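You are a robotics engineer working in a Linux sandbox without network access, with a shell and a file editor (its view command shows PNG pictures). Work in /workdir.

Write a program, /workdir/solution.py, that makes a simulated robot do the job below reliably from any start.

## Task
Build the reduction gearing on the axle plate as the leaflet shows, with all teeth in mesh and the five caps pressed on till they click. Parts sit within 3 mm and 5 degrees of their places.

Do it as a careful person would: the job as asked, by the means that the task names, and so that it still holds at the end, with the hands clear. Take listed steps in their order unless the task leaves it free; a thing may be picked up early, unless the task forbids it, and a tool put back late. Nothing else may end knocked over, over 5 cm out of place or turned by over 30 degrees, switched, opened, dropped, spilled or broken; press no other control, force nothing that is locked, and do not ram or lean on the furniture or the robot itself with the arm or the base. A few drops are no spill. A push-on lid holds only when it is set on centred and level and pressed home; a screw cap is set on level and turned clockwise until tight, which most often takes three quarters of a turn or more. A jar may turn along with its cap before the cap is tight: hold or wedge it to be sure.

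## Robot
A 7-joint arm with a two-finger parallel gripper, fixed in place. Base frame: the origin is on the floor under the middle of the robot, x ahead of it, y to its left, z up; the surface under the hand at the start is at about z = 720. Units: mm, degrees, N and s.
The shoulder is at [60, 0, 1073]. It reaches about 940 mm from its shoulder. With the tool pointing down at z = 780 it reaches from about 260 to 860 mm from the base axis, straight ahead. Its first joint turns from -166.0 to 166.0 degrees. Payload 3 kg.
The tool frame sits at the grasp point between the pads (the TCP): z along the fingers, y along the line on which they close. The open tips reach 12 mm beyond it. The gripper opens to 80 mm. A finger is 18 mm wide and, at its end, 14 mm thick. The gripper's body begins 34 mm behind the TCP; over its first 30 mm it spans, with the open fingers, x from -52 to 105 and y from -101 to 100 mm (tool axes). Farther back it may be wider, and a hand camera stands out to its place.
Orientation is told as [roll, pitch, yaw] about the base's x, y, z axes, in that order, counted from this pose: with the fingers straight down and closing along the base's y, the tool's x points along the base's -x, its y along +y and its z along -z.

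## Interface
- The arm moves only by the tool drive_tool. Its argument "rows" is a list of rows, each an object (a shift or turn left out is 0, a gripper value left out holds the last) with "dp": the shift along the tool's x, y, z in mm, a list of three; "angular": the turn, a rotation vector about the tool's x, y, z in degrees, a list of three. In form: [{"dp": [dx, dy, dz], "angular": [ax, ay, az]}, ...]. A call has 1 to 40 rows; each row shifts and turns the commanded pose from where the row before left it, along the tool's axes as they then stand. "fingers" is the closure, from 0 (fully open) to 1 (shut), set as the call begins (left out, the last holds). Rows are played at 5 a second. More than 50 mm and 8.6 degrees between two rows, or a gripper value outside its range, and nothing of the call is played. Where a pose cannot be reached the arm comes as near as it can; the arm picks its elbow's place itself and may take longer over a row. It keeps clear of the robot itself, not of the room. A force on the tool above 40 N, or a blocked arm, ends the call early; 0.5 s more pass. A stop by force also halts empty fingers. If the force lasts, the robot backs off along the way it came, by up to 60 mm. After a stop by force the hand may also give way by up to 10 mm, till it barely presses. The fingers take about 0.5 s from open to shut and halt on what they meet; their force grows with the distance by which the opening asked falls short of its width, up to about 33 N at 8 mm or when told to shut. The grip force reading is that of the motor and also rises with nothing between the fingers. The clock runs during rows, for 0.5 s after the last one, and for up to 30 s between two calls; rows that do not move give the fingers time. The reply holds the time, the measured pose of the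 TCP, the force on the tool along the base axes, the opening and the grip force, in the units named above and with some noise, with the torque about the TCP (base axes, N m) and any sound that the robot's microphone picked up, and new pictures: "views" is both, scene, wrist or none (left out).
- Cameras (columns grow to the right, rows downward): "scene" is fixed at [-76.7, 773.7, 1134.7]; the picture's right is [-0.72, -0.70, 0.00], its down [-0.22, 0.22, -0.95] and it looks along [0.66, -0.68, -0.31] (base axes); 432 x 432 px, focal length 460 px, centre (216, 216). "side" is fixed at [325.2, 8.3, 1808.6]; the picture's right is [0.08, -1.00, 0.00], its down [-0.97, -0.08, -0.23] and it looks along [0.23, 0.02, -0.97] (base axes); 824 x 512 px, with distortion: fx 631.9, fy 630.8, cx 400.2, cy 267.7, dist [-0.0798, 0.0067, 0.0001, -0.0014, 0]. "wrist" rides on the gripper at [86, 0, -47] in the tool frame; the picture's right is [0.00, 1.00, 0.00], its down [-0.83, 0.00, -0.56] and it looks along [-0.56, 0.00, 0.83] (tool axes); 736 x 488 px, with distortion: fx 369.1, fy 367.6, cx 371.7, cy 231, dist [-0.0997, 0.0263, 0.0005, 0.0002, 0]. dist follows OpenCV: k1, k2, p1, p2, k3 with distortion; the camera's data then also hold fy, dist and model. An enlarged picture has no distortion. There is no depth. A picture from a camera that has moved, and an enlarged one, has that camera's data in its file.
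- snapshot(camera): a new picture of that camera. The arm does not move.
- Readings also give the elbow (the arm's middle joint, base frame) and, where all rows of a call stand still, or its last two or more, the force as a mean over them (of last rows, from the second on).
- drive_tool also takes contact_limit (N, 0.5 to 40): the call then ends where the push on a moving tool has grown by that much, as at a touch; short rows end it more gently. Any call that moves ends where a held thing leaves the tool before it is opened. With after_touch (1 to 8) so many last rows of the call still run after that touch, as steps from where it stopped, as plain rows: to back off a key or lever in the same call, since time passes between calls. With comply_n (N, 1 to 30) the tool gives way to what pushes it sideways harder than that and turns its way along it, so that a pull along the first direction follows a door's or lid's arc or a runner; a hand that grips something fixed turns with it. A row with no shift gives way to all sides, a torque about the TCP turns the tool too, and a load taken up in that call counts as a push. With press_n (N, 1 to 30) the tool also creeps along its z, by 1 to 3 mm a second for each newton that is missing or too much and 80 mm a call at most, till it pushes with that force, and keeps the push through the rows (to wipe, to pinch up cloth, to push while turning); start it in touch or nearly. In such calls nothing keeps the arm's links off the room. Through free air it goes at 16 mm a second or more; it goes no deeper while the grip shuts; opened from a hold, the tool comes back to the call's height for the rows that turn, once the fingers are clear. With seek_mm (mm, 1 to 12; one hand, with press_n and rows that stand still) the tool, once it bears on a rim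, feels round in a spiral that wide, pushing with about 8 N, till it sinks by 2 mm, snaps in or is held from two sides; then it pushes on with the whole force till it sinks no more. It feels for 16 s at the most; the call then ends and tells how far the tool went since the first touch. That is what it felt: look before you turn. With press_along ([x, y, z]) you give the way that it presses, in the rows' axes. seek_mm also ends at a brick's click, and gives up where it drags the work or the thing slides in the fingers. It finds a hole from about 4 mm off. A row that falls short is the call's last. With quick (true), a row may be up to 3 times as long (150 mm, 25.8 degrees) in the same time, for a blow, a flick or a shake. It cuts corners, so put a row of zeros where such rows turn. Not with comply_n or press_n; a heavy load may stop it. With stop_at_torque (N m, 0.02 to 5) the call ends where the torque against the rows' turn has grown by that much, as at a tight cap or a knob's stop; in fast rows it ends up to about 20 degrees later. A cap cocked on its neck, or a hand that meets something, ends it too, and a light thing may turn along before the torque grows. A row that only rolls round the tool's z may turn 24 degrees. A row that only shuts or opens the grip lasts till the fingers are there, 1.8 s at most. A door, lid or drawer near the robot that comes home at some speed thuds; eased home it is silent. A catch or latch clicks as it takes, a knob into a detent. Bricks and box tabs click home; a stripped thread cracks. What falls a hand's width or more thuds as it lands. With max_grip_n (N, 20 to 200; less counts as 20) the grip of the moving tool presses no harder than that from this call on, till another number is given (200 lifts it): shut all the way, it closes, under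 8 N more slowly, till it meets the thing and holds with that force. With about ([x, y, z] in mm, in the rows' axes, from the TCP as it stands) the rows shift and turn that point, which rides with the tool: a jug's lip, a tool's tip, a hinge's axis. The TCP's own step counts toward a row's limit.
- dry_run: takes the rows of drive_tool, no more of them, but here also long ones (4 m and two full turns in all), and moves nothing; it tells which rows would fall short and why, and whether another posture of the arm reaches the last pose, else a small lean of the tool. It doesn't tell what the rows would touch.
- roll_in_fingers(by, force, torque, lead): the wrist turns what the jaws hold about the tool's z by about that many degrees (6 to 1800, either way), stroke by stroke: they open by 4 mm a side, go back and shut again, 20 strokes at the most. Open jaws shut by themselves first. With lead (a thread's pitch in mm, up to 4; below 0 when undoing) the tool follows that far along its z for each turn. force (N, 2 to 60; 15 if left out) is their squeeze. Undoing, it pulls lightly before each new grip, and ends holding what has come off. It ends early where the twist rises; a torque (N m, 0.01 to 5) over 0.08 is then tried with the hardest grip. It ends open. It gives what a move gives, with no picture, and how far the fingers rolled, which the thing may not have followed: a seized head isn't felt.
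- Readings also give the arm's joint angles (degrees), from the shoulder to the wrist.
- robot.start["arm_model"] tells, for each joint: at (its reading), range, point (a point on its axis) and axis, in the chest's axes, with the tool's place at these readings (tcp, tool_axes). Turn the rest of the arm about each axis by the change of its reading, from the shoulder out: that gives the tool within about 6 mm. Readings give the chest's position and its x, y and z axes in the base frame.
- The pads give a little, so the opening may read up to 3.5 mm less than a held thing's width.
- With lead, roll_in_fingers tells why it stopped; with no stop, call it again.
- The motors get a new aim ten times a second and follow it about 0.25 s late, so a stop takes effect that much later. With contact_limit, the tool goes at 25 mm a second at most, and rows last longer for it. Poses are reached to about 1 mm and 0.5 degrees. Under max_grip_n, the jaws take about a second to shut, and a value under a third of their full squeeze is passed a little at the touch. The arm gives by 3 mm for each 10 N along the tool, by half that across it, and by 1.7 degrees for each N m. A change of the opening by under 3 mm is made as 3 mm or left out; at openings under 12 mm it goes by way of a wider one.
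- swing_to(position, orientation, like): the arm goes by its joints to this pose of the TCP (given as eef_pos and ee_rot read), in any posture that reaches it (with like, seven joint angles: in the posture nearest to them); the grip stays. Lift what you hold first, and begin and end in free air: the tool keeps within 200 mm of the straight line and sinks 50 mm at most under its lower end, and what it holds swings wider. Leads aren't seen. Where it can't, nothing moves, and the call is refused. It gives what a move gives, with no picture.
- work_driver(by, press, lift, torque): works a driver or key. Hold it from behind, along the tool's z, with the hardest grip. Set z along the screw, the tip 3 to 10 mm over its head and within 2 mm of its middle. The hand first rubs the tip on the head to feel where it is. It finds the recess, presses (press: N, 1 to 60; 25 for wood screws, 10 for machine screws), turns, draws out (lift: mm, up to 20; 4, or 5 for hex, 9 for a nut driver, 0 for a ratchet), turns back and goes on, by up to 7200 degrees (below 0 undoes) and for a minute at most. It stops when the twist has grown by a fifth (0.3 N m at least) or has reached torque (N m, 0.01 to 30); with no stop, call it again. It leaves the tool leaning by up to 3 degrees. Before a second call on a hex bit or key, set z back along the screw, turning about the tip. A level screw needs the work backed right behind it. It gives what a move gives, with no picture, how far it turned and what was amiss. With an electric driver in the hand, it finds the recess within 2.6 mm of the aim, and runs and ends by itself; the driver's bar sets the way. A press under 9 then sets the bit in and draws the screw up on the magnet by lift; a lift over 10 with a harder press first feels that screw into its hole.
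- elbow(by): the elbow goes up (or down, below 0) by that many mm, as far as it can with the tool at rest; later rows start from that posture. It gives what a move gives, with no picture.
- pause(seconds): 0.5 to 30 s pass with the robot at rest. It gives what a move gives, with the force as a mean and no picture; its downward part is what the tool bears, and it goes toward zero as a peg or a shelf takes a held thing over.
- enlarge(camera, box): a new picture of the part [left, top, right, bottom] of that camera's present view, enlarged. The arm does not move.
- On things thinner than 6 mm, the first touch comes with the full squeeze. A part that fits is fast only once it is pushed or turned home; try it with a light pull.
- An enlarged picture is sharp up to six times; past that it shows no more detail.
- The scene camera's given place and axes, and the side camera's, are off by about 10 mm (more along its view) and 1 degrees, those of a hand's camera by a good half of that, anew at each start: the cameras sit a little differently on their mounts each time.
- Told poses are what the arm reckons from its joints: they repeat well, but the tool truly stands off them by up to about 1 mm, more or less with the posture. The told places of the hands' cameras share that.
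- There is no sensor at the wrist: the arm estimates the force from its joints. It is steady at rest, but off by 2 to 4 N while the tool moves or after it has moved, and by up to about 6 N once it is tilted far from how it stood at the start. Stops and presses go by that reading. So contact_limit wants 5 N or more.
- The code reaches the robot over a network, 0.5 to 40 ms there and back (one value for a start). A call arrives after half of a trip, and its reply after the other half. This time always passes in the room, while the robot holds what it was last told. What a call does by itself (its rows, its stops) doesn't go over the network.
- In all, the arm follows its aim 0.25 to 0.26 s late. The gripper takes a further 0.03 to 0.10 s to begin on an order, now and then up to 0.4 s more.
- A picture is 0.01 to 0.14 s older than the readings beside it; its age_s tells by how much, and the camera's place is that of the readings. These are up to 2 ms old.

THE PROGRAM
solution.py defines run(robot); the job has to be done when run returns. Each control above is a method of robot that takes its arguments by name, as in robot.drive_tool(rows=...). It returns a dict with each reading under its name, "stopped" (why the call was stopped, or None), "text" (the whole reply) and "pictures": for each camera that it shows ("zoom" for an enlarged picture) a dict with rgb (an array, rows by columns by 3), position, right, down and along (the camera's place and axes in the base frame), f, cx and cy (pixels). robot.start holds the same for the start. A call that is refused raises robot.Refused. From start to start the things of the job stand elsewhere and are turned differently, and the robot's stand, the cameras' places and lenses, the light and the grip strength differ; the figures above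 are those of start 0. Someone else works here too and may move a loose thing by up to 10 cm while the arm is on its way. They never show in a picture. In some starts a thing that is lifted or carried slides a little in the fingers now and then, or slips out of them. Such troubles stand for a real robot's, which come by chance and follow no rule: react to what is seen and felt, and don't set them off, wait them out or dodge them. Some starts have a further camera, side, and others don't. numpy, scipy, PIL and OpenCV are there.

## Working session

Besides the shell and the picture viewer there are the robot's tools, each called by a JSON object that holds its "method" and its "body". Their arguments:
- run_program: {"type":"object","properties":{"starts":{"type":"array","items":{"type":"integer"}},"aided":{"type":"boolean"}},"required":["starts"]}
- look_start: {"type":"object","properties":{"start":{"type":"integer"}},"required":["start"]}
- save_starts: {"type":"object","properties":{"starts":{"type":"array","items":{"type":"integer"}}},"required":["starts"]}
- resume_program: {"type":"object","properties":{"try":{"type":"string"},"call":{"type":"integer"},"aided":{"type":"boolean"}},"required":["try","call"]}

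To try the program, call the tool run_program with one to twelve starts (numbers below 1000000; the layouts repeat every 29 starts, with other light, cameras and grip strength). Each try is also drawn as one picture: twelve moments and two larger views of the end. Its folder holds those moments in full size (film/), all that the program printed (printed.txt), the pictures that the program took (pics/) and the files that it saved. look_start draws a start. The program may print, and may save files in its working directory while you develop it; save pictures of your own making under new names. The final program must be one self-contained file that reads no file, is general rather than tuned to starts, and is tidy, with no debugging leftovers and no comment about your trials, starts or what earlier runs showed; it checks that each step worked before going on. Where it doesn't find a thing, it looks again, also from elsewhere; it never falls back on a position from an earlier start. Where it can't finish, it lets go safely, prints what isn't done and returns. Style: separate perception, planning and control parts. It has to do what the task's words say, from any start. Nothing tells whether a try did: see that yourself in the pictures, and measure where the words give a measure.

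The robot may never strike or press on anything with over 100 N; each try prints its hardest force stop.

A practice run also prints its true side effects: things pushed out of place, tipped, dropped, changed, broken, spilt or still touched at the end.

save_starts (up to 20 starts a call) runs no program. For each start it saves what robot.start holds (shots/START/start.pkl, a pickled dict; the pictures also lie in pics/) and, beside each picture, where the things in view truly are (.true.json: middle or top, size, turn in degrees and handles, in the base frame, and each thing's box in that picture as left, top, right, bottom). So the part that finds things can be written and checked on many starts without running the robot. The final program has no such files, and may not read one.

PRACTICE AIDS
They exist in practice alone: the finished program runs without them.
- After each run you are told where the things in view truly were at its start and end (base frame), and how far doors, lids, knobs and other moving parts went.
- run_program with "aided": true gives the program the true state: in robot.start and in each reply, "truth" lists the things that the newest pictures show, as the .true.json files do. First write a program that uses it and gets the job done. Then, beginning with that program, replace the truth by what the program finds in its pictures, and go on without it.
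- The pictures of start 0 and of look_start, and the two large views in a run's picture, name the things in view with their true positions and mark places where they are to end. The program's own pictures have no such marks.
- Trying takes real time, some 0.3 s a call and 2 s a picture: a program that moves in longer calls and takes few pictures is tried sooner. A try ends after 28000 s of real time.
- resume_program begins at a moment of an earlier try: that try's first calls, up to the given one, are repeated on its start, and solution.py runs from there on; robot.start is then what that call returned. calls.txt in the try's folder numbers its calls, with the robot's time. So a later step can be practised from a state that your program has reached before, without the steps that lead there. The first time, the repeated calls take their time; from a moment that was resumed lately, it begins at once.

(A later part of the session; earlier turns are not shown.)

{"method": "resume_program", "body": {"try": "043_start1011", "call": 287}}

```text
start 1011: the program crashed; ended at 484 s after 12 calls; force stops 0; side effects: gt spacer2 is still touched; picture: runs/047_start1011/film.png
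truly, at the start (base frame, mm): axle plate middle [690.0, 50.0, 756.0], turned -90.0 degrees; short spacer middle [562.0, 162.0, 725.0], turned 95.0 degrees; short spacer middle [576.0, 346.0, 725.0], turned -178.0 degrees; medium spacer middle [822.0, 337.0, 729.0], turned 6.0 degrees; long spacer middle [638.0, 196.0, 733.0], turned 98.0 degrees; extra long spacer middle [790.0, 179.0, 737.0], turned -7.0 degrees; hand crank middle [637.0, 330.0, 730.0], turned 57.0 degrees; red gear middle [821.0, 105.0, 727.0], turned 3.0 degrees; yellow gear middle [545.0, 94.0, 727.0], turned 2.0 degrees; green gear middle [750.0, -267.0, 727.0], turned 58.0 degrees; blue gear middle [721.0, -135.0, 727.0], turned -169.0 degrees; axle cap middle [602.0, -69.0, 727.0], turned -69.0 degrees; axle cap middle [736.0, -202.0, 727.0], turned 174.0 degrees; axle cap middle [796.0, -5.0, 727.0], turned 30.0 degrees; axle cap middle [564.0, -90.0, 727.0], turned -121.0 degrees; axle cap middle [780.0, -114.0, 727.0], turned -146.0 degrees
truly, at the end (base frame, mm): axle plate middle [690.0, 50.0, 756.0], turned -90.0 degrees; short spacer middle [683.0, 102.0, 738.0], turned 148.0 degrees; short spacer middle [697.0, 73.0, 738.0], turned 78.0 degrees; medium spacer middle [528.0, 240.0, 745.0], turned 77.0 degrees; long spacer middle [638.0, 196.0, 733.0], turned 98.0 degrees; extra long spacer middle [790.0, 179.0, 737.0], turned -7.0 degrees; hand crank middle [637.0, 330.0, 730.0], turned 57.0 degrees; red gear middle [821.0, 105.0, 727.0], turned 3.0 degrees; yellow gear middle [545.0, 94.0, 727.0], turned 2.0 degrees; green gear middle [750.0, -267.0, 727.0], turned 58.0 degrees; blue gear middle [721.0, -135.0, 727.0], turned -169.0 degrees; axle cap middle [602.0, -69.0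, 727.0], turned -69.0 degrees; axle cap middle [736.0, -202.0, 727.0], turned 174.0 degrees; axle cap middle [796.0, -5.0, 727.0], turned 30.0 degrees; axle cap middle [564.0, -90.0, 727.0], turned -121.0 degrees; axle cap middle [780.0, -114.0, 727.0], turned -146.0 degrees
start [766.6 341.  759.2] [-0.5 -0.5 -0.8] 15.6 [ 18.4  64.3   8.6  67.3   6.3  39.5 -53.3]
0.20 True [723.6 322.8 779.4] [-1.3  1.6 -1.6] 15.6 [ 14.5  53.7  12.1  84.8   5.3  34.6 -62.5]
0.40 True [679.6 304.7 779. ] [-0.3  1.4 -1.9] 15.6 [ 10.5  47.5  15.4  97.2   4.5  30.8 -70.8]
0.60 True [636.7 286.2 778.7] [-0.3  1.3 -0.2] 15.6 [  6.3  42.6  18.9 107.5   3.1  28.1 -79.4]
0.80 True [593.1 268.8 778.2] [-0.3  0.9 -0.7] 15.6 [  2.   38.2  22.3 117.1   1.8  25.4 -87.4]
0.85 True [581.9 264.2 751.3] [-1.2  0.9 -2.2] 15.6 [  1.8  40.9  22.1 118.1   0.6  22.6 -89.2]
0.90 True [570.9 259.5 751.3] [-0.4  0.  -2. ] 15.6 [ 7.000e-01  3.990e+01  2.290e+01  1.203e+02  1.000e-01  2.190e+01
 -9.110e+01]
0.95 True [561.2 255.  751.5] [ 0.6  0.5 -1.1] 15.6 [  1.2  38.7  22.3 122.4   1.9  21.3 -94.6]
1.00 True [549.7 250.8 751.4] [ 0.4  1.5 -2.3] 15.6 [  0.2  37.8  23.1 124.5   1.4  20.8 -96.2]
1.05 True [539.1 246.5 751.4] [-0.7  0.3 -1.6] 15.6 [ -0.8  36.8  23.8 126.6   0.9  20.3 -98. ]
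1.10 True [527.8 242.  751.9] [ 1.4  1.4 -3.3] 15.6 [ -1.9  35.9  24.6 128.8   0.3  19.8 -99.9]
Traceback (most recent call last):
  File "solution.py", line 2360, in run
    raise SystemError("harness only")
SystemError: harness only
```

```bash
cd /workdir && cp dev/final_b.py solution.py
```

```text
(no output)
```

```bash
cd /workdir && md5sum solution.py && cat dev/fin.py
```

```text
8991913f4db53d91f451238da77e8a48  solution.py
"""views from the pictures of a run of the final build"""
import sys,json; sys.path.insert(0,'/workdir/dev')
from lg import *
class Fin:
    def __init__(s,run):
        s.fs=sorted(glob.glob('/workdir/runs/%s/pics/*.png'%run),key=lambda f:int(os.path.basename(f).split('_')[0]))
        s.fs=[f for f in s.fs if 'wrist' in f or 'zoom' in f]; s.fs=[f for f in s.fs if int(os.path.basename(f).split('_')[0])>1]
        s.nom=Lens.told_pose(dict(position=[86,0,-47],right=[0,1,0],down=[-.83,0,-.56],along=[-.56,0,.83]))
        p=s.pic(0); s.lens=Lens(p,Lens.told_pose(p)@inverse(s.nom))
        V=s.views(range(12)); s.lens.learn_white(V[4:]); w=World(); w.plate=find_plate(V,w); w.board=find_board(V); B=find_blobs(V,w)
        CV=s.views(range(12,20)); b=min((b for b in B if b.tint!='black' and len(b.points)>150),key=lambda b:np.linalg.norm(CV[0].project(b.middle)-CV[0].size/2))
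        assert calibrate(CV,Blob(b.tint,np.r_[b.middle[:2],727][None]),w)
        s.surveys=[i for i in range(len(s.fs)) if 'wrist' in s.fs[i] and (i==0 or 'zoom' in s.fs[i-1])]
    def pic(s,i):
        p=json.load(open(s.fs[i][:-3]+'json')); p['rgb']=cv2.imread(s.fs[i])[...,::-1]; return p
    def view(s,i,w=80):
        p=s.pic(i); return View(p,Lens.told_pose(p)@inverse(s.nom),w,s.lens,'zoom' in s.fs[i])
    def views(s,idx): return [s.view(i) for i in idx]
```

{"method": "run_program", "body": {"starts": [2011,2012,2013,2014,2015,2024]}}

```text
start 2011: the program ran to its end; ended at 1168 s after 670 calls; force stops 0; side effects: none; picture: runs/048_start2011/film.png
truly, at the start (base frame, mm): axle plate middle [501.0, 171.0, 756.0], turned 167.0 degrees; short spacer middle [618.0, 477.0, 731.0], turned -164.0 degrees; short spacer middle [659.0, 228.0, 725.0], turned -73.0 degrees; medium spacer middle [501.0, 362.0, 729.0], turned 38.0 degrees; long spacer middle [693.0, 351.0, 733.0], turned -52.0 degrees; extra long spacer middle [702.0, 233.0, 737.0], turned 144.0 degrees; hand crank middle [708.0, 449.0, 749.0], turned -111.0 degrees; red gear middle [660.0, 23.0, 727.0], turned 3.0 degrees; yellow gear middle [666.0, -78.0, 727.0], turned -30.0 degrees; green gear middle [596.0, -186.0, 727.0], turned -110.0 degrees; blue gear middle [524.0, 26.0, 727.0], turned -10.0 degrees; axle cap middle [804.0, -185.0, 727.0], turned 173.0 degrees; axle cap middle [526.0, -214.0, 727.0], turned -137.0 degrees; axle cap middle [783.0, -135.0, 727.0], turned -49.0 degrees; axle cap middle [729.0, 84.0, 727.0], turned 114.0 degrees; axle cap middle [569.0, -81.0, 727.0], turned -143.0 degrees
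truly, at the end (base frame, mm): axle plate middle [501.0, 171.0, 756.0], turned 167.0 degrees; short spacer middle [553.0, 166.0, 738.0], turned -125.0 degrees; medium spacer middle [494.0, 181.0, 742.0], turned 144.0 degrees; long spacer middle [459.0, 173.0, 746.0], turned -125.0 degrees; extra long spacer middle [428.0, 197.0, 750.0], turned 101.0 degrees; hand crank middle [565.0, 163.0, 772.0], turned 167.0 degrees; red gear middle [521.0, 160.0, 750.0], turned -18.0 degrees; yellow gear middle [494.0, 181.0, 758.0], turned -57.0 degrees; green gear middle [459.0, 173.0, 766.0], turned -111.0 degrees; blue gear middle [428.0, 197.0, 774.0], turned -53.0 degrees; axle cap middle [428.0, 197.0, 790.0], turned 149.0 degrees; axle cap middle [553.0, 166.0, 790.0], turned -148.0 degrees; axle cap middle [458.0, 173.0, 782.0], turned -72.0 degrees; axle cap middle [494.0, 181.0, 774.0], turned 69.0 degrees; axle cap middle [521.0, 160.0, 766.0], turned -164.0 degrees; peg board middle [600.0, 382.0, 735.0], turned -96.0 degrees

start 2012: the program ran to its end; ended at 1547 s after 891 calls; force stops 0; side effects: none; picture: runs/048_start2012/film.png
truly, at the start (base frame, mm): axle plate middle [458.0, 205.0, 756.0], turned 7.0 degrees; short spacer middle [507.0, 451.0, 725.0], turned -108.0 degrees; short spacer middle [580.0, 367.0, 731.0], turned 108.0 degrees; medium spacer middle [769.0, 232.0, 729.0], turned -20.0 degrees; long spacer middle [624.0, 225.0, 733.0], turned -103.0 degrees; extra long spacer middle [566.0, 304.0, 737.0], turned -122.0 degrees; hand crank middle [692.0, 458.0, 733.0], turned -137.0 degrees; red gear middle [788.0, -133.0, 727.0], turned 88.0 degrees; yellow gear middle [609.0, -145.0, 727.0], turned 8.0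 degrees; green gear middle [813.0, -62.0, 727.0], turned -86.0 degrees; blue gear middle [470.0, -6.0, 727.0], turned -169.0 degrees; axle cap middle [667.0, 243.0, 727.0], turned 46.0 degrees; axle cap middle [627.0, 185.0, 727.0], turned 48.0 degrees; axle cap middle [594.0, -88.0, 727.0], turned 97.0 degrees; axle cap middle [520.0, -112.0, 727.0], turned 68.0 degrees; axle cap middle [740.0, -57.0, 727.0], turned 106.0 degrees
truly, at the end (base frame, mm): axle plate middle [458.0, 205.0, 756.0], turned 7.0 degrees; short spacer middle [407.0, 191.0, 738.0], turned -159.0 degrees; short spacer middle [435.0, 208.0, 738.0], turned 72.0 degrees; medium spacer middle [468.0, 198.0, 742.0], turned -32.0 degrees; long spacer middle [499.0, 218.0, 746.0], turned -135.0 degrees; extra long spacer middle [535.0, 206.0, 750.0], turned -164.0 degrees; hand crank middle [395.0, 190.0, 772.0], turned 7.0 degrees; red gear middle [435.0, 208.0, 750.0], turned 75.0 degrees; yellow gear middle [468.0, 198.0, 758.0], turned 22.0 degrees; green gear middle [498.0, 218.0, 766.0], turned -120.0 degrees; blue gear middle [535.0, 206.0, 774.0], turned 176.0 degrees; axle cap middle [498.0, 218.0, 782.0], turned 13.0 degrees; axle cap middle [468.0, 198.0, 774.0], turned 19.0 degrees; axle cap middle [435.0, 209.0, 766.0], turned 87.0 degrees; axle cap middle [407.0, 191.0, 790.0], turned 72.0 degrees; axle cap middle [535.0, 206.0, 790.0], turned 79.0 degrees
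The hand crank for axle 1: the hand crank is no longer between the fingers; looking again.
The axle cap for axle 5: it doesn't show where it was; looking again.

start 2013: the program ran to its end; ended at 1152 s after 687 calls; force stops 0; side effects: none; picture: runs/048_start2013/film.png
truly, at the start (base frame, mm): axle plate middle [590.0, 100.0, 756.0], turned -90.0 degrees; short spacer middle [394.0, 118.0, 725.0], turned -15.0 degrees; short spacer middle [768.0, 331.0, 725.0], turned 45.0 degrees; medium spacer middle [685.0, 4.0, 729.0], turned -122.0 degrees; long spacer middle [509.0, 422.0, 733.0], turned 46.0 degrees; extra long spacer middle [720.0, 288.0, 737.0], turned 53.0 degrees; hand crank middle [722.0, 201.0, 749.0], turned 18.0 degrees; red gear middle [736.0, 124.0, 727.0], turned -17.0 degrees; yellow gear middle [592.0, -67.0, 727.0], turned 64.0 degrees; green gear middle [604.0, -171.0, 727.0], turned -144.0 degrees; blue gear middle [440.0, -175.0, 727.0], turned -46.0 degrees; axle cap middle [725.0, 15.0, 727.0], turned 130.0 degrees; axle cap middle [500.0, 72.0, 727.0], turned 158.0 degrees; axle cap middle [673.0, -268.0, 727.0], turned 21.0 degrees; axle cap middle [599.0, -259.0, 727.0], turned 6.0 degrees; axle cap middle [720.0, -196.0, 727.0], turned 105.0 degrees
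truly, at the end (base frame, mm): axle plate middle [590.0, 100.0, 756.0], turned -90.0 degrees; short spacer middle [583.0, 152.0, 738.0], turned 22.0 degrees; short spacer middle [597.0, 123.0, 738.0], turned -68.0 degrees; medium spacer middle [583.0, 91.0, 742.0], turned -70.0 degrees; long spacer middle [598.0, 59.0, 746.0], turned 67.0 degrees; extra long spacer middle [581.0, 24.0, 750.0], turned 111.0 degrees; hand crank middle [583.0, 165.0, 772.0], turned -89.0 degrees; red gear middle [597.0, 123.0, 750.0], turned 85.0 degrees; yellow gear middle [582.0, 92.0, 758.0], turned 111.0 degrees; green gear middle [598.0, 58.0, 766.0], turned -41.0 degrees; blue gear middle [581.0, 24.0, 774.0], turned 52.0 degrees; axle cap middle [598.0, 58.0, 782.0], turned -164.0 degrees; axle cap middle [583.0, 152.0, 790.0], turned -108.0 degrees; axle cap middle [582.0, 91.0, 774.0], turned 110.0 degrees; axle cap middle [597.0, 123.0, 766.0], turned 104.0 degrees; axle cap middle [581.0, 24.0, 790.0], turned -164.0 degrees

start 2014: the program ran to its end; ended at 1531 s after 880 calls; force stops 0; side effects: none; picture: runs/048_start2014/film.png
truly, at the start (base frame, mm): axle plate middle [573.0, -54.0, 756.0], turned 8.0 degrees; short spacer middle [893.0, 265.0, 725.0], turned -7.0 degrees; short spacer middle [530.0, 237.0, 725.0], turned -14.0 degrees; medium spacer middle [776.0, 75.0, 729.0], turned 58.0 degrees; long spacer middle [717.0, 88.0, 733.0], turned -124.0 degrees; extra long spacer middle [669.0, 402.0, 737.0], turned 118.0 degrees; hand crank middle [845.0, 297.0, 749.0], turned 82.0 degrees; red gear middle [699.0, -393.0, 727.0], turned 111.0 degrees; yellow gear middle [619.0, -420.0, 727.0], turned -115.0 degrees; green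 gear middle [742.0, -267.0, 727.0], turned 132.0 degrees; blue gear middle [792.0, -66.0, 727.0], turned 25.0 degrees; axle cap middle [848.0, 82.0, 727.0], turned -15.0 degrees; axle cap middle [792.0, 6.0, 727.0], turned -63.0 degrees; axle cap middle [854.0, -23.0, 727.0], turned -67.0 degrees; axle cap middle [816.0, -288.0, 727.0], turned -13.0 degrees; axle cap middle [814.0, -211.0, 727.0], turned 104.0 degrees
truly, at the end (base frame, mm): axle plate middle [573.0, -54.0, 756.0], turned 8.0 degrees; short spacer middle [550.0, -50.0, 738.0], turned -138.0 degrees; short spacer middle [523.0, -68.0, 738.0], turned -61.0 degrees; medium spacer middle [583.0, -61.0, 742.0], turned 29.0 degrees; long spacer middle [614.0, -41.0, 746.0], turned -151.0 degrees; extra long spacer middle [650.0, -52.0, 750.0], turned 75.0 degrees; hand crank middle [510.0, -70.0, 772.0], turned 8.0 degrees; red gear middle [550.0, -51.0, 750.0], turned 147.0 degrees; yellow gear middle [583.0, -61.0, 758.0], turned -98.0 degrees; green gear middle [614.0, -41.0, 766.0], turned 137.0 degrees; blue gear middle [651.0, -52.0, 774.0], turned 30.0 degrees; axle cap middle [583.0, -61.0, 774.0], turned -30.0 degrees; axle cap middle [523.0, -68.0, 790.0], turned -76.0 degrees; axle cap middle [614.0, -41.0, 782.0], turned -93.0 degrees; axle cap middle [650.0, -52.0, 790.0], turned 69.0 degrees; axle cap middle [550.0, -51.0, 766.0], turned 103.0 degrees
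The long spacer for axle 4: it doesn't show where it was; looking again.

start 2015: the program ran to its end; ended at 1088 s after 657 calls; force stops 0; side effects: none; picture: runs/048_start2015/film.png
truly, at the start (base frame, mm): axle plate middle [600.0, -3.0, 756.0], turned -90.0 degrees; short spacer middle [717.0, 62.0, 725.0], turned 57.0 degrees; short spacer middle [733.0, 348.0, 725.0], turned 105.0 degrees; medium spacer middle [411.0, 178.0, 729.0], turned 108.0 degrees; long spacer middle [481.0, 47.0, 733.0], turned -88.0 degrees; extra long spacer middle [544.0, 297.0, 743.0], turned -133.0 degrees; hand crank middle [801.0, 290.0, 749.0], turned 164.0 degrees; red gear middle [766.0, -201.0, 727.0], turned 73.0 degrees; yellow gear middle [459.0, -259.0, 727.0], turned -170.0 degrees; green gear middle [678.0, -162.0, 727.0], turned -88.0 degrees; blue gear middle [755.0, -6.0, 727.0], turned -23.0 degrees; axle cap middle [495.0, -44.0, 727.0], turned -172.0 degrees; axle cap middle [577.0, -338.0, 727.0], turned -20.0 degrees; axle cap middle [517.0, 55.0, 727.0], turned -161.0 degrees; axle cap middle [708.0, -233.0, 727.0], turned -157.0 degrees; axle cap middle [580.0, -208.0, 727.0], turned 157.0 degrees
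truly, at the end (base frame, mm): axle plate middle [600.0, -3.0, 756.0], turned -90.0 degrees; short spacer middle [593.0, 49.0, 738.0], turned 115.0 degrees; short spacer middle [607.0, 20.0, 738.0], turned 6.0 degrees; medium spacer middle [593.0, -12.0, 742.0], turned 0.0 degrees; long spacer middle [608.0, -44.0, 746.0], turned -22.0 degrees; extra long spacer middle [592.0, -79.0, 750.0], turned -99.0 degrees; hand crank middle [593.0, 62.0, 772.0], turned -90.0 degrees; red gear middle [607.0, 20.0, 750.0], turned 157.0 degrees; yellow gear middle [593.0, -11.0, 758.0], turned -75.0 degrees; green gear middle [608.0, -45.0, 766.0], turned -23.0 degrees; blue gear middle [592.0, -79.0, 774.0], turned 43.0 degrees; axle cap middle [593.0, 49.0, 790.0], turned -92.0 degrees; axle cap middle [608.0, -44.0, 782.0], turned 87.0 degrees; axle cap middle [607.0, 20.0, 766.0], turned -95.0 degrees; axle cap middle [592.0, -79.0, 790.0], turned -69.0 degrees; axle cap middle [593.0, -11.0, 774.0], turned -137.0 degrees

start 2024: the program ran to its end; ended at 1329 s after 810 calls; force stops 0; side effects: none; picture: runs/048_start2024/film.png
truly, at the start (base frame, mm): axle plate middle [680.0, 153.0, 756.0], turned 176.0 degrees; short spacer middle [622.0, 26.0, 725.0], turned -59.0 degrees; short spacer middle [754.0, 353.0, 725.0], turned 146.0 degrees; medium spacer middle [764.0, 254.0, 729.0], turned 153.0 degrees; long spacer middle [531.0, 488.0, 733.0], turned 18.0 degrees; extra long spacer middle [420.0, 131.0, 737.0], turned -61.0 degrees; hand crank middle [516.0, 230.0, 749.0], turned -89.0 degrees; red gear middle [519.0, 45.0, 727.0], turned 95.0 degrees; yellow gear middle [517.0, 151.0, 727.0], turned 109.0 degrees; green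 gear middle [398.0, -133.0, 727.0], turned 75.0 degrees; blue gear middle [850.0, -187.0, 727.0], turned -44.0 degrees; axle cap middle [557.0, -37.0, 727.0], turned -91.0 degrees; axle cap middle [624.0, -62.0, 727.0], turned 4.0 degrees; axle cap middle [646.0, -195.0, 727.0], turned 41.0 degrees; axle cap middle [779.0, -40.0, 727.0], turned -111.0 degrees; axle cap middle [767.0, 31.0, 727.0], turned -87.0 degrees
truly, at the end (base frame, mm): axle plate middle [673.0, 124.0, 756.0], turned 175.0 degrees; short spacer middle [726.0, 126.0, 738.0], turned -86.0 degrees; short spacer middle [695.0, 115.0, 738.0], turned -72.0 degrees; medium spacer middle [665.0, 132.0, 742.0], turned -58.0 degrees; long spacer middle [631.0, 120.0, 746.0], turned -60.0 degrees; extra long spacer middle [598.0, 140.0, 750.0], turned -104.0 degrees; hand crank middle [738.0, 124.0, 772.0], turned 174.0 degrees; red gear middle [695.0, 115.0, 750.0], turned 80.0 degrees; yellow gear middle [665.0, 132.0, 758.0], turned 65.0 degrees; green gear middle [631.0, 120.0, 766.0], turned 64.0 degrees; blue gear middle [598.0, 139.0, 774.0], turned -26.0 degrees; axle cap middle [726.0, 126.0, 790.0], turned -111.0 degrees; axle cap middle [695.0, 115.0, 766.0], turned -16.0 degrees; axle cap middle [665.0, 132.0, 774.0], turned 34.0 degrees; axle cap middle [598.0, 140.0, 790.0], turned -117.0 degrees; axle cap middle [631.0, 120.0, 782.0], turned -101.0 degrees
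The short spacer for axle 1: the axle plate doesn't show clearly; looking again.
```

{"method": "run_program", "body": {"starts": [2001,2002,2003,2004,2005,2006,2007,2008,2009,2010]}}

```text
start 2001: the program ran to its end; ended at 1175 s after 693 calls; force stops 0; side effects: none; picture: runs/049_start2001/film.png
truly, at the start (base frame, mm): axle plate middle [517.0, 14.0, 756.0], turned 168.0 degrees; short spacer middle [456.0, 301.0, 725.0], turned 34.0 degrees; short spacer middle [798.0, 397.0, 725.0], turned 0.0 degrees; medium spacer middle [399.0, 217.0, 729.0], turned -32.0 degrees; long spacer middle [732.0, 317.0, 733.0], turned -176.0 degrees; extra long spacer middle [711.0, 257.0, 737.0], turned 126.0 degrees; hand crank middle [473.0, 458.0, 749.0], turned -24.0 degrees; red gear middle [655.0, -161.0, 727.0], turned 102.0 degrees; yellow gear middle [540.0, -154.0, 727.0], turned -30.0 degrees; green gear middle [670.0, -277.0, 727.0], turned -170.0 degrees; blue gear middle [690.0, 133.0, 727.0], turned 33.0 degrees; axle cap middle [563.0, 163.0, 727.0], turned -93.0 degrees; axle cap middle [760.0, 87.0, 727.0], turned 95.0 degrees; axle cap middle [707.0, -128.0, 727.0], turned 36.0 degrees; axle cap middle [701.0, -54.0, 727.0], turned -43.0 degrees; axle cap middle [534.0, 126.0, 727.0], turned 49.0 degrees
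truly, at the end (base frame, mm): axle plate middle [517.0, 14.0, 756.0], turned 168.0 degrees; short spacer middle [569.0, 11.0, 738.0], turned -34.0 degrees; short spacer middle [538.0, 3.0, 738.0], turned -149.0 degrees; medium spacer middle [510.0, 24.0, 742.0], turned 85.0 degrees; long spacer middle [475.0, 15.0, 746.0], turned 131.0 degrees; extra long spacer middle [444.0, 38.0, 750.0], turned 76.0 degrees; hand crank middle [582.0, 8.0, 772.0], turned 169.0 degrees; red gear middle [538.0, 3.0, 750.0], turned 91.0 degrees; yellow gear middle [510.0, 24.0, 758.0], turned -49.0 degrees; green gear middle [475.0, 15.0, 766.0], turned -173.0 degrees; blue gear middle [444.0, 38.0, 774.0], turned 6.0 degrees; axle cap middle [538.0, 3.0, 766.0], turned -148.0 degrees; axle cap middle [444.0, 38.0, 790.0], turned 62.0 degrees; axle cap middle [474.0, 15.0, 782.0], turned 18.0 degrees; axle cap middle [510.0, 24.0, 774.0], turned -72.0 degrees; axle cap middle [569.0, 11.0, 790.0], turned 0.0 degrees

start 2002: the program ran to its end; ended at 1366 s after 873 calls; force stops 0; side effects: none; picture: runs/049_start2002/film.png
truly, at the start (base frame, mm): axle plate middle [680.0, 205.0, 756.0], turned -5.0 degrees; short spacer middle [739.0, 354.0, 725.0], turned 7.0 degrees; short spacer middle [489.0, 383.0, 725.0], turned 122.0 degrees; medium spacer middle [407.0, 206.0, 729.0], turned -155.0 degrees; long spacer middle [540.0, 248.0, 733.0], turned 68.0 degrees; extra long spacer middle [663.0, 310.0, 737.0], turned 143.0 degrees; hand crank middle [401.0, 371.0, 749.0], turned 104.0 degrees; red gear middle [576.0, 84.0, 727.0], turned 94.0 degrees; yellow gear middle [654.0, 72.0, 727.0], turned 15.0 degrees; green gear middle [502.0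, 66.0, 727.0], turned -118.0 degrees; blue gear middle [584.0, -87.0, 727.0], turned 92.0 degrees; axle cap middle [429.0, 123.0, 727.0], turned -42.0 degrees; axle cap middle [641.0, -35.0, 727.0], turned 76.0 degrees; axle cap middle [484.0, -82.0, 727.0], turned 102.0 degrees; axle cap middle [646.0, -99.0, 727.0], turned -69.0 degrees; axle cap middle [664.0, -166.0, 727.0], turned 52.0 degrees
truly, at the end (base frame, mm): axle plate middle [680.0, 205.0, 756.0], turned -5.0 degrees; short spacer middle [658.0, 213.0, 738.0], turned -118.0 degrees; short spacer middle [628.0, 203.0, 738.0], turned 62.0 degrees; medium spacer middle [688.0, 196.0, 742.0], turned 151.0 degrees; long spacer middle [723.0, 209.0, 746.0], turned 30.0 degrees; extra long spacer middle [756.0, 190.0, 750.0], turned 107.0 degrees; hand crank middle [615.0, 204.0, 772.0], turned -5.0 degrees; red gear middle [658.0, 214.0, 750.0], turned 62.0 degrees; yellow gear middle [688.0, 196.0, 758.0], turned -23.0 degrees; green gear middle [722.0, 209.0, 766.0], turned -146.0 degrees; blue gear middle [756.0, 190.0, 774.0], turned 72.0 degrees; axle cap middle [628.0, 203.0, 790.0], turned -86.0 degrees; axle cap middle [688.0, 196.0, 774.0], turned 55.0 degrees; axle cap middle [658.0, 214.0, 766.0], turned 74.0 degrees; axle cap middle [722.0, 209.0, 782.0], turned -72.0 degrees; axle cap middle [756.0, 189.0, 790.0], turned 39.0 degrees
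The short spacer for axle 2: the short spacer is no longer between the fingers; looking again.
The extra long spacer for axle 5: the extra long spacer is no longer between the fingers; looking again.

start 2003: the program ran to its end; ended at 1208 s after 725 calls; force stops 0; side effects: none; picture: runs/049_start2003/film.png
truly, at the start (base frame, mm): axle plate middle [605.0, 104.0, 756.0], turned -88.0 degrees; short spacer middle [458.0, 39.0, 725.0], turned 101.0 degrees; short spacer middle [762.0, 155.0, 725.0], turned -69.0 degrees; medium spacer middle [429.0, 302.0, 729.0], turned 50.0 degrees; long spacer middle [453.0, 146.0, 733.0], turned -79.0 degrees; extra long spacer middle [719.0, 363.0, 737.0], turned 50.0 degrees; hand crank middle [750.0, 433.0, 749.0], turned -156.0 degrees; red gear middle [636.0, -57.0, 727.0], turned -162.0 degrees; yellow gear middle [647.0, -208.0, 727.0], turned -131.0 degrees; green gear middle [612.0, -295.0, 727.0], turned 169.0 degrees; blue gear middle [758.0, -9.0, 727.0], turned 168.0 degrees; axle cap middle [697.0, 215.0, 727.0], turned -143.0 degrees; axle cap middle [717.0, -149.0, 727.0], turned 52.0 degrees; axle cap middle [776.0, -95.0, 727.0], turned -105.0 degrees; axle cap middle [350.0, -100.0, 727.0], turned 161.0 degrees; axle cap middle [695.0, 112.0, 727.0], turned 166.0 degrees
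truly, at the end (base frame, mm): axle plate middle [605.0, 104.0, 756.0], turned -88.0 degrees; short spacer middle [596.0, 156.0, 738.0], turned 161.0 degrees; short spacer middle [611.0, 127.0, 738.0], turned -149.0 degrees; medium spacer middle [597.0, 96.0, 742.0], turned 87.0 degrees; long spacer middle [614.0, 63.0, 746.0], turned -21.0 degrees; extra long spacer middle [599.0, 28.0, 750.0], turned 94.0 degrees; hand crank middle [595.0, 169.0, 772.0], turned -87.0 degrees; red gear middle [611.0, 128.0, 750.0], turned -75.0 degrees; yellow gear middle [597.0, 96.0, 758.0], turned -43.0 degrees; green gear middle [614.0, 63.0, 766.0], turned -110.0 degrees; blue gear middle [599.0, 28.0, 774.0], turned -135.0 degrees; axle cap middle [597.0, 95.0, 774.0], turned -99.0 degrees; axle cap middle [614.0, 63.0, 782.0], turned 132.0 degrees; axle cap middle [599.0, 28.0, 790.0], turned -30.0 degrees; axle cap middle [596.0, 156.0, 790.0], turned -111.0 degrees; axle cap middle [611.0, 127.0, 766.0], turned -105.0 degrees

start 2004: the program ran to its end; ended at 1720 s after 957 calls; force stops 0; side effects: none; picture: runs/049_start2004/film.png
truly, at the start (base frame, mm): axle plate middle [486.0, 275.0, 756.0], turned 1.0 degrees; short spacer middle [544.0, 130.0, 725.0], turned -127.0 degrees; short spacer middle [701.0, 273.0, 725.0], turned -19.0 degrees; medium spacer middle [642.0, 609.0, 729.0], turned 0.0 degrees; long spacer middle [501.0, 427.0, 733.0], turned 16.0 degrees; extra long spacer middle [437.0, 371.0, 737.0], turned -153.0 degrees; hand crank middle [811.0, 461.0, 749.0], turned 58.0 degrees; red gear middle [493.0, 146.0, 727.0], turned -180.0 degrees; yellow gear middle [754.0, -67.0, 727.0], turned -30.0 degrees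; green gear middle [506.0, -45.0, 727.0], turned 131.0 degrees; blue gear middle [617.0, -200.0, 727.0], turned -117.0 degrees; axle cap middle [731.0, 375.0, 727.0], turned 124.0 degrees; axle cap middle [637.0, 75.0, 727.0], turned 126.0 degrees; axle cap middle [726.0, 204.0, 727.0], turned -128.0 degrees; axle cap middle [663.0, -117.0, 727.0], turned -112.0 degrees; axle cap middle [403.0, -5.0, 727.0], turned 73.0 degrees
truly, at the end (base frame, mm): axle plate middle [486.0, 275.0, 756.0], turned 1.0 degrees; short spacer middle [434.0, 267.0, 738.0], turned -156.0 degrees; short spacer middle [464.0, 281.0, 738.0], turned -56.0 degrees; medium spacer middle [495.0, 267.0, 742.0], turned 0.0 degrees; long spacer middle [528.0, 283.0, 746.0], turned -51.0 degrees; extra long spacer middle [563.0, 268.0, 750.0], turned 157.0 degrees; hand crank middle [421.0, 267.0, 772.0], turned 1.0 degrees; red gear middle [464.0, 281.0, 750.0], turned 140.0 degrees; yellow gear middle [495.0, 267.0, 758.0], turned -40.0 degrees; green gear middle [528.0, 284.0, 766.0], turned 112.0 degrees; blue gear middle [563.0, 268.0, 774.0], turned -107.0 degrees; axle cap middle [563.0, 268.0, 790.0], turned 79.0 degrees; axle cap middle [463.0, 281.0, 766.0], turned 98.0 degrees; axle cap middle [528.0, 283.0, 782.0], turned -167.0 degrees; axle cap middle [495.0, 267.0, 774.0], turned -122.0 degrees; axle cap middle [434.0, 267.0, 790.0], turned 50.0 degrees
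The medium spacer for axle 3: it doesn't show where it was; looking again.

start 2005: the program ran to its end; ended at 1379 s after 822 calls; force stops 0; side effects: none; picture: runs/049_start2005/film.png
truly, at the start (base frame, mm): axle plate middle [654.0, 204.0, 756.0], turned -90.0 degrees; short spacer middle [549.0, 262.0, 725.0], turned 101.0 degrees; short spacer middle [783.0, 296.0, 725.0], turned -16.0 degrees; medium spacer middle [789.0, 463.0, 729.0], turned -33.0 degrees; long spacer middle [549.0, 193.0, 733.0], turned 20.0 degrees; extra long spacer middle [744.0, 286.0, 737.0], turned 54.0 degrees; hand crank middle [699.0, 603.0, 749.0], turned -1.0 degrees; red gear middle [797.0, 23.0, 727.0], turned -70.0 degrees; yellow gear middle [613.0, -189.0, 727.0], turned -24.0 degrees; green gear middle [434.0, -43.0, 727.0], turned 130.0 degrees; blue gear middle [765.0, 218.0, 727.0], turned -85.0 degrees; axle cap middle [715.0, -14.0, 727.0], turned 106.0 degrees; axle cap middle [697.0, -116.0, 727.0], turned -90.0 degrees; axle cap middle [476.0, 143.0, 727.0], turned -160.0 degrees; axle cap middle [749.0, 131.0, 727.0], turned 52.0 degrees; axle cap middle [733.0, 65.0, 727.0], turned -127.0 degrees
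truly, at the end (base frame, mm): axle plate middle [654.0, 205.0, 756.0], turned -90.0 degrees; short spacer middle [647.0, 257.0, 738.0], turned 141.0 degrees; short spacer middle [661.0, 227.0, 738.0], turned -108.0 degrees; medium spacer middle [647.0, 196.0, 742.0], turned 67.0 degrees; long spacer middle [662.0, 163.0, 746.0], turned 66.0 degrees; extra long spacer middle [646.0, 128.0, 750.0], turned 114.0 degrees; hand crank middle [647.0, 269.0, 772.0], turned -89.0 degrees; red gear middle [661.0, 227.0, 750.0], turned -5.0 degrees; yellow gear middle [647.0, 196.0, 758.0], turned 79.0 degrees; green gear middle [662.0, 163.0, 766.0], turned -160.0 degrees; blue gear middle [646.0, 128.0, 774.0], turned -46.0 degrees; axle cap middle [647.0, 196.0, 774.0], turned 177.0 degrees; axle cap middle [661.0, 227.0, 766.0], turned -8.0 degrees; axle cap middle [647.0, 256.0, 790.0], turned -112.0 degrees; axle cap middle [646.0, 128.0, 790.0], turned 114.0 degrees; axle cap middle [662.0, 163.0, 782.0], turned -38.0 degrees
The blue gear for axle 5: the blue gear is no longer between the fingers; looking again.

start 2006: the program ran to its end; ended at 1585 s after 940 calls; force stops 0; side effects: none; picture: runs/049_start2006/film.png
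truly, at the start (base frame, mm): axle plate middle [578.0, 128.0, 756.0], turned -94.0 degrees; short spacer middle [528.0, 312.0, 725.0], turned -166.0 degrees; short spacer middle [458.0, 306.0, 725.0], turned 60.0 degrees; medium spacer middle [577.0, 340.0, 735.0], turned -49.0 degrees; long spacer middle [720.0, 235.0, 733.0], turned 172.0 degrees; extra long spacer middle [816.0, 433.0, 737.0], turned -139.0 degrees; hand crank middle [436.0, 59.0, 749.0], turned 50.0 degrees; red gear middle [630.0, -176.0, 727.0], turned -45.0 degrees; yellow gear middle [599.0, -43.0, 727.0], turned -147.0 degrees; green gear middle [440.0, 184.0, 727.0], turned -30.0 degrees; blue gear middle [714.0, 159.0, 727.0], turned -171.0 degrees; axle cap middle [679.0, 71.0, 727.0], turned 92.0 degrees; axle cap middle [755.0, 228.0, 727.0], turned 105.0 degrees; axle cap middle [784.0, -215.0, 727.0], turned 101.0 degrees; axle cap middle [789.0, -87.0, 727.0], turned -126.0 degrees; axle cap middle [711.0, -43.0, 727.0], turned 140.0 degrees
truly, at the end (base frame, mm): axle plate middle [578.0, 128.0, 756.0], turned -94.0 degrees; short spacer middle [586.0, 150.0, 738.0], turned 82.0 degrees; short spacer middle [575.0, 181.0, 738.0], turned 90.0 degrees; medium spacer middle [569.0, 120.0, 742.0], turned -28.0 degrees; long spacer middle [582.0, 86.0, 746.0], turned -139.0 degrees; extra long spacer middle [563.0, 53.0, 750.0], turned -26.0 degrees; hand crank middle [575.0, 193.0, 772.0], turned -94.0 degrees; red gear middle [586.0, 150.0, 750.0], turned 99.0 degrees; yellow gear middle [569.0, 120.0, 758.0], turned -50.0 degrees; green gear middle [582.0, 86.0, 766.0], turned 3.0 degrees; blue gear middle [563.0, 53.0, 774.0], turned -44.0 degrees; axle cap middle [575.0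, 181.0, 790.0], turned 147.0 degrees; axle cap middle [569.0, 120.0, 774.0], turned 165.0 degrees; axle cap middle [563.0, 52.0, 790.0], turned -176.0 degrees; axle cap middle [582.0, 86.0, 782.0], turned -45.0 degrees; axle cap middle [586.0, 150.0, 766.0], turned -148.0 degrees
The red gear for axle 2: the red gear is no longer between the fingers; looking again.
The blue gear for axle 5: the blue gear is no longer between the fingers; looking again.

start 2007: the program ran to its end; ended at 1182 s after 707 calls; force stops 0; side effects: none; picture: runs/049_start2007/film.png
truly, at the start (base frame, mm): axle plate middle [602.0, 143.0, 756.0], turned -86.0 degrees; short spacer middle [540.0, 443.0, 727.0], turned 77.0 degrees; short spacer middle [461.0, 156.0, 725.0], turned 22.0 degrees; medium spacer middle [797.0, 236.0, 729.0], turned 171.0 degrees; long spacer middle [566.0, 293.0, 733.0], turned -28.0 degrees; extra long spacer middle [512.0, 54.0, 737.0], turned 130.0 degrees; hand crank middle [754.0, 340.0, 749.0], turned -42.0 degrees; red gear middle [734.0, -141.0, 727.0], turned -98.0 degrees; yellow gear middle [724.0, 25.0, 727.0], turned 0.0 degrees; green gear middle [674.0, -251.0, 727.0], turned 5.0 degrees; blue gear middle [744.0, 151.0, 727.0], turned -130.0 degrees; axle cap middle [783.0, -50.0, 727.0], turned -4.0 degrees; axle cap middle [700.0, 306.0, 727.0], turned 80.0 degrees; axle cap middle [422.0, -87.0, 727.0], turned -12.0 degrees; axle cap middle [752.0, -62.0, 727.0], turned -88.0 degrees; axle cap middle [533.0, -97.0, 727.0], turned 36.0 degrees
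truly, at the end (base frame, mm): axle plate middle [602.0, 143.0, 756.0], turned -86.0 degrees; short spacer middle [608.0, 166.0, 738.0], turned 53.0 degrees; short spacer middle [592.0, 194.0, 738.0], turned 70.0 degrees; medium spacer middle [595.0, 134.0, 742.0], turned -109.0 degrees; long spacer middle [613.0, 102.0, 746.0], turned 26.0 degrees; extra long spacer middle [599.0, 65.0, 750.0], turned -153.0 degrees; hand crank middle [591.0, 207.0, 772.0], turned -86.0 degrees; red gear middle [608.0, 166.0, 750.0], turned -19.0 degrees; yellow gear middle [595.0, 133.0, 758.0], turned 76.0 degrees; green gear middle [613.0, 102.0, 766.0], turned 103.0 degrees; blue gear middle [599.0, 65.0, 774.0], turned -64.0 degrees; axle cap middle [599.0, 66.0, 790.0], turned 74.0 degrees; axle cap middle [613.0, 102.0, 782.0], turned 130.0 degrees; axle cap middle [591.0, 194.0, 790.0], turned 78.0 degrees; axle cap middle [595.0, 133.0, 774.0], turned -6.0 degrees; axle cap middle [607.0, 166.0, 766.0], turned 123.0 degrees

start 2008: the program ran to its end; ended at 1223 s after 720 calls; force stops 0; side effects: none; picture: runs/049_start2008/film.png
truly, at the start (base frame, mm): axle plate middle [648.0, 114.0, 756.0], turned -89.0 degrees; short spacer middle [741.0, 195.0, 725.0], turned 154.0 degrees; short spacer middle [795.0, 422.0, 725.0], turned 51.0 degrees; medium spacer middle [573.0, 444.0, 729.0], turned 175.0 degrees; long spacer middle [486.0, 426.0, 733.0], turned -18.0 degrees; extra long spacer middle [730.0, 434.0, 743.0], turned 154.0 degrees; hand crank middle [625.0, 398.0, 755.0], turned 4.0 degrees; red gear middle [467.0, 122.0, 727.0], turned -36.0 degrees; yellow gear middle [762.0, 85.0, 727.0], turned -144.0 degrees; green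 gear middle [739.0, -96.0, 727.0], turned -78.0 degrees; blue gear middle [485.0, -48.0, 727.0], turned -146.0 degrees; axle cap middle [795.0, -124.0, 727.0], turned 98.0 degrees; axle cap middle [717.0, -168.0, 727.0], turned 90.0 degrees; axle cap middle [809.0, 218.0, 727.0], turned 176.0 degrees; axle cap middle [555.0, -109.0, 727.0], turned -106.0 degrees; axle cap middle [695.0, -323.0, 727.0], turned 133.0 degrees
truly, at the end (base frame, mm): axle plate middle [649.0, 114.0, 756.0], turned -89.0 degrees; short spacer middle [640.0, 166.0, 738.0], turned -161.0 degrees; short spacer middle [655.0, 137.0, 738.0], turned 14.0 degrees; long spacer middle [657.0, 73.0, 746.0], turned 5.0 degrees; extra long spacer middle [641.0, 38.0, 750.0], turned 172.0 degrees; hand crank middle [640.0, 179.0, 772.0], turned -90.0 degrees; red gear middle [655.0, 137.0, 750.0], turned 14.0 degrees; yellow gear middle [641.0, 106.0, 758.0], turned -77.0 degrees; green gear middle [657.0, 73.0, 766.0], turned -20.0 degrees; blue gear middle [641.0, 37.0, 774.0], turned -67.0 degrees; axle cap middle [657.0, 73.0, 782.0], turned 174.0 degrees; axle cap middle [655.0, 137.0, 766.0], turned 176.0 degrees; axle cap middle [642.0, 38.0, 790.0], turned -107.0 degrees; axle cap middle [640.0, 166.0, 790.0], turned -22.0 degrees; axle cap middle [641.0, 105.0, 774.0], turned -127.0 degrees; leaflet middle [947.0, 163.0, 853.0], turned -91.0 degrees

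start 2009: the program ran to its end; ended at 1330 s after 800 calls; force stops 0; side effects: none; picture: runs/049_start2009/film.png
truly, at the start (base frame, mm): axle plate middle [604.0, 102.0, 756.0], turned -92.0 degrees; short spacer middle [618.0, 343.0, 731.0], turned -22.0 degrees; short spacer middle [506.0, 65.0, 725.0], turned -43.0 degrees; medium spacer middle [617.0, 379.0, 735.0], turned -146.0 degrees; long spacer middle [702.0, 175.0, 733.0], turned -138.0 degrees; extra long spacer middle [493.0, 487.0, 737.0], turned -18.0 degrees; hand crank middle [725.0, 91.0, 749.0], turned -155.0 degrees; red gear middle [594.0, -71.0, 727.0], turned 103.0 degrees; yellow gear middle [398.0, 81.0, 727.0], turned -14.0 degrees; green gear middle [522.0, -109.0, 727.0], turned 88.0 degrees; blue gear middle [720.0, -171.0, 727.0], turned -180.0 degrees; axle cap middle [764.0, 162.0, 727.0], turned 147.0 degrees; axle cap middle [701.0, -65.0, 727.0], turned 165.0 degrees; axle cap middle [506.0, -197.0, 727.0], turned -111.0 degrees; axle cap middle [541.0, -256.0, 727.0], turned -136.0 degrees; axle cap middle [748.0, 42.0, 727.0], turned 24.0 degrees
truly, at the end (base frame, mm): axle plate middle [604.0, 102.0, 756.0], turned -92.0 degrees; short spacer middle [612.0, 124.0, 738.0], turned 141.0 degrees; short spacer middle [598.0, 155.0, 738.0], turned 22.0 degrees; medium spacer middle [596.0, 94.0, 742.0], turned -113.0 degrees; long spacer middle [610.0, 61.0, 746.0], turned -116.0 degrees; extra long spacer middle [593.0, 26.0, 750.0], turned 7.0 degrees; hand crank middle [599.0, 167.0, 772.0], turned -91.0 degrees; red gear middle [611.0, 125.0, 750.0], turned 156.0 degrees; yellow gear middle [596.0, 94.0, 758.0], turned 37.0 degrees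; green gear middle [610.0, 61.0, 766.0], turned 158.0 degrees; blue gear middle [593.0, 26.0, 774.0], turned -112.0 degrees; axle cap middle [593.0, 26.0, 790.0], turned -144.0 degrees; axle cap middle [596.0, 94.0, 774.0], turned -122.0 degrees; axle cap middle [598.0, 154.0, 790.0], turned -14.0 degrees; axle cap middle [611.0, 125.0, 766.0], turned -37.0 degrees; axle cap middle [610.0, 60.0, 782.0], turned 92.0 degrees
The yellow gear for axle 3: it doesn't show where it was; looking again.

start 2010: the program ran to its end; ended at 1158 s after 704 calls; force stops 0; side effects: none; picture: runs/049_start2010/film.png
truly, at the start (base frame, mm): axle plate middle [638.0, 65.0, 756.0], turned -89.0 degrees; short spacer middle [688.0, 365.0, 731.0], turned 56.0 degrees; short spacer middle [782.0, 222.0, 725.0], turned -146.0 degrees; medium spacer middle [543.0, 36.0, 729.0], turned -55.0 degrees; long spacer middle [581.0, -84.0, 733.0], turned 142.0 degrees; extra long spacer middle [491.0, 224.0, 737.0], turned 38.0 degrees; hand crank middle [778.0, 307.0, 749.0], turned 117.0 degrees; red gear middle [651.0, -184.0, 727.0], turned -6.0 degrees; yellow gear middle [767.0, -60.0, 727.0], turned -56.0 degrees; green gear middle [531.0, -152.0, 727.0], turned -104.0 degrees; blue gear middle [788.0, 99.0, 727.0], turned -173.0 degrees; axle cap middle [736.0, -214.0, 727.0], turned 177.0 degrees; axle cap middle [826.0, -257.0, 727.0], turned 79.0 degrees; axle cap middle [675.0, -72.0, 727.0], turned 154.0 degrees; axle cap middle [706.0, -319.0, 727.0], turned -140.0 degrees; axle cap middle [569.0, -281.0, 727.0], turned 102.0 degrees
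truly, at the end (base frame, mm): axle plate middle [638.0, 65.0, 756.0], turned -89.0 degrees; short spacer middle [629.0, 117.0, 738.0], turned 98.0 degrees; short spacer middle [644.0, 88.0, 738.0], turned 171.0 degrees; medium spacer middle [630.0, 56.0, 742.0], turned 11.0 degrees; long spacer middle [646.0, 24.0, 746.0], turned -136.0 degrees; extra long spacer middle [630.0, -12.0, 750.0], turned 81.0 degrees; hand crank middle [629.0, 130.0, 772.0], turned -89.0 degrees; red gear middle [644.0, 88.0, 750.0], turned 69.0 degrees; yellow gear middle [630.0, 56.0, 758.0], turned 24.0 degrees; green gear middle [646.0, 23.0, 766.0], turned -10.0 degrees; blue gear middle [631.0, -11.0, 774.0], turned -100.0 degrees; axle cap middle [630.0, 56.0, 774.0], turned -93.0 degrees; axle cap middle [631.0, -12.0, 790.0], turned -129.0 degrees; axle cap middle [644.0, 88.0, 766.0], turned 126.0 degrees; axle cap middle [646.0, 24.0, 782.0], turned -43.0 degrees; axle cap middle [630.0, 117.0, 790.0], turned -154.0 degrees
```

```bash
cd /workdir && python - <<'EOF'
import cv2, glob, os, numpy as np
rows=[]
for run in ('049_start2008','048_start2011'):
    fs=sorted(glob.glob(f'runs/{run}/pics/*zoom*.png'),key=lambda f:int(os.path.basename(f).split('_')[0]))[-3:]
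    ims=[cv2.resize(cv2.imread(f),(620,412)) for f in fs]
    rows.append(np.hstack(ims))
cv2.imwrite('/tmp/b.png',np.vstack(rows))
EOF
md5sum solution.py runs/049_start2001/solution.py; cat runs/049_*/printed.txt | grep -c "Not done"
```

```text
8991913f4db53d91f451238da77e8a48  solution.py
8991913f4db53d91f451238da77e8a48  runs/049_start2001/solution.py
0
```

View /tmp/b.png

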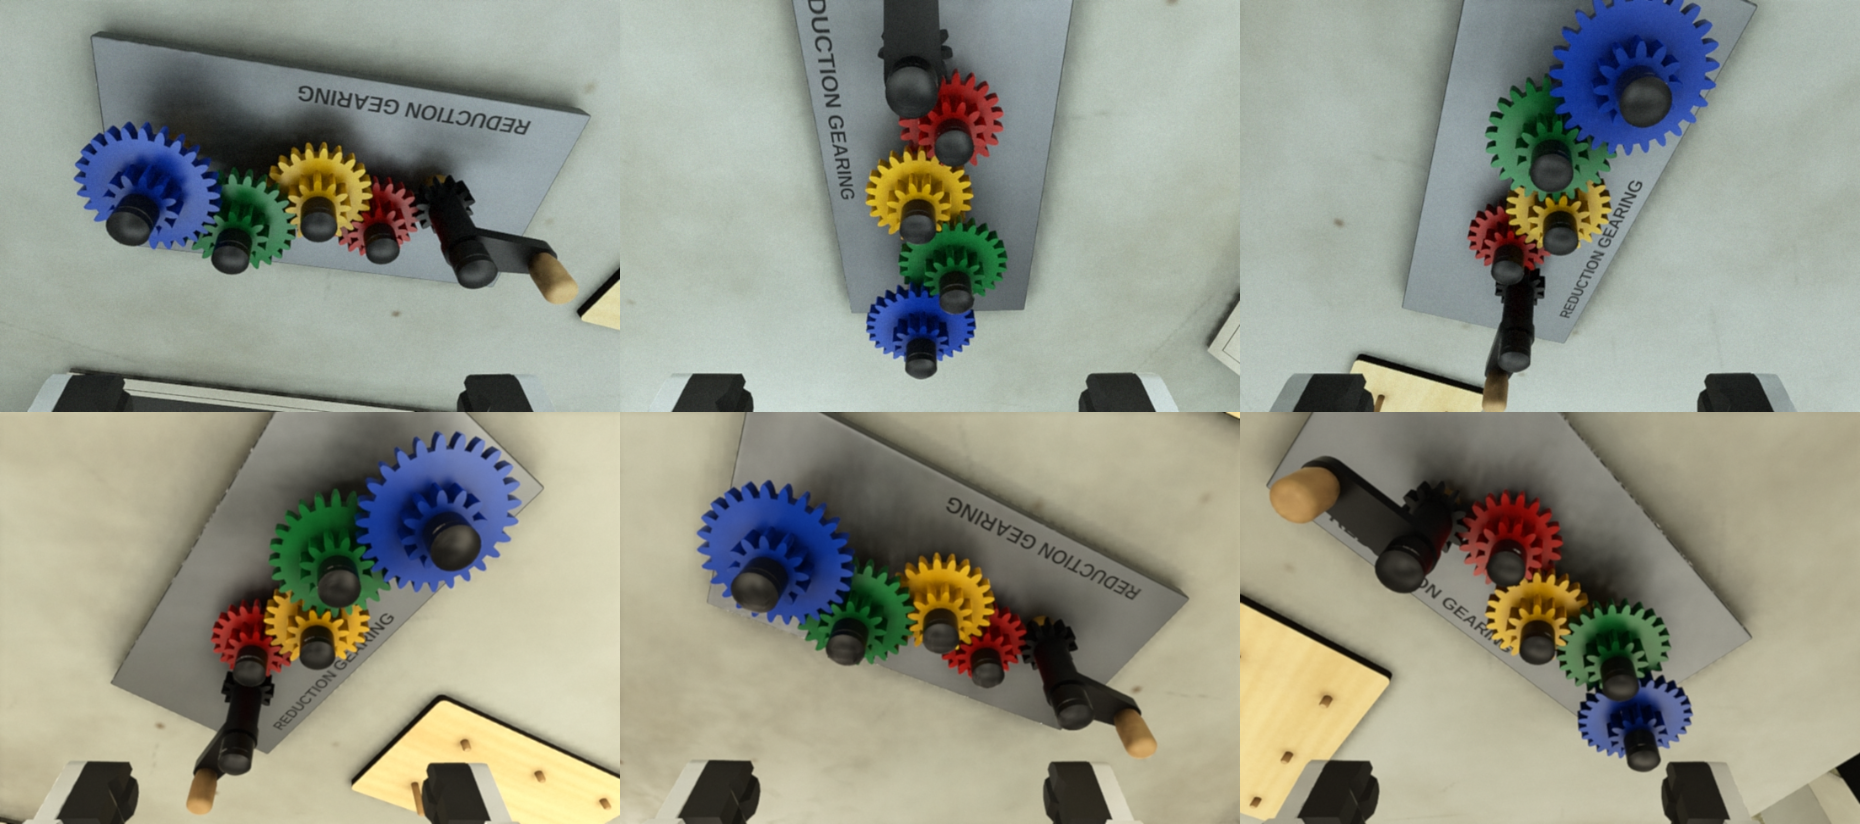

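```bash
cd /workdir && python - <<'EOF'
import cv2, glob, os, numpy as np
rows=[]
for run in ('049_start2008','048_start2011'):
    fs=sorted(glob.glob(f'runs/{run}/pics/*zoom*.png'),key=lambda f:int(os.path.basename(f).split('_')[0]))
    sel=fs[-49:-41]
    ims=[cv2.resize(cv2.imread(f),(465,309)) for f in sel]
    rows+= [np.hstack(ims[:4]),np.hstack(ims[4:])]
cv2.imwrite('/tmp/c.png',np.vstack(rows))
EOF
```

```text
(no output)
```

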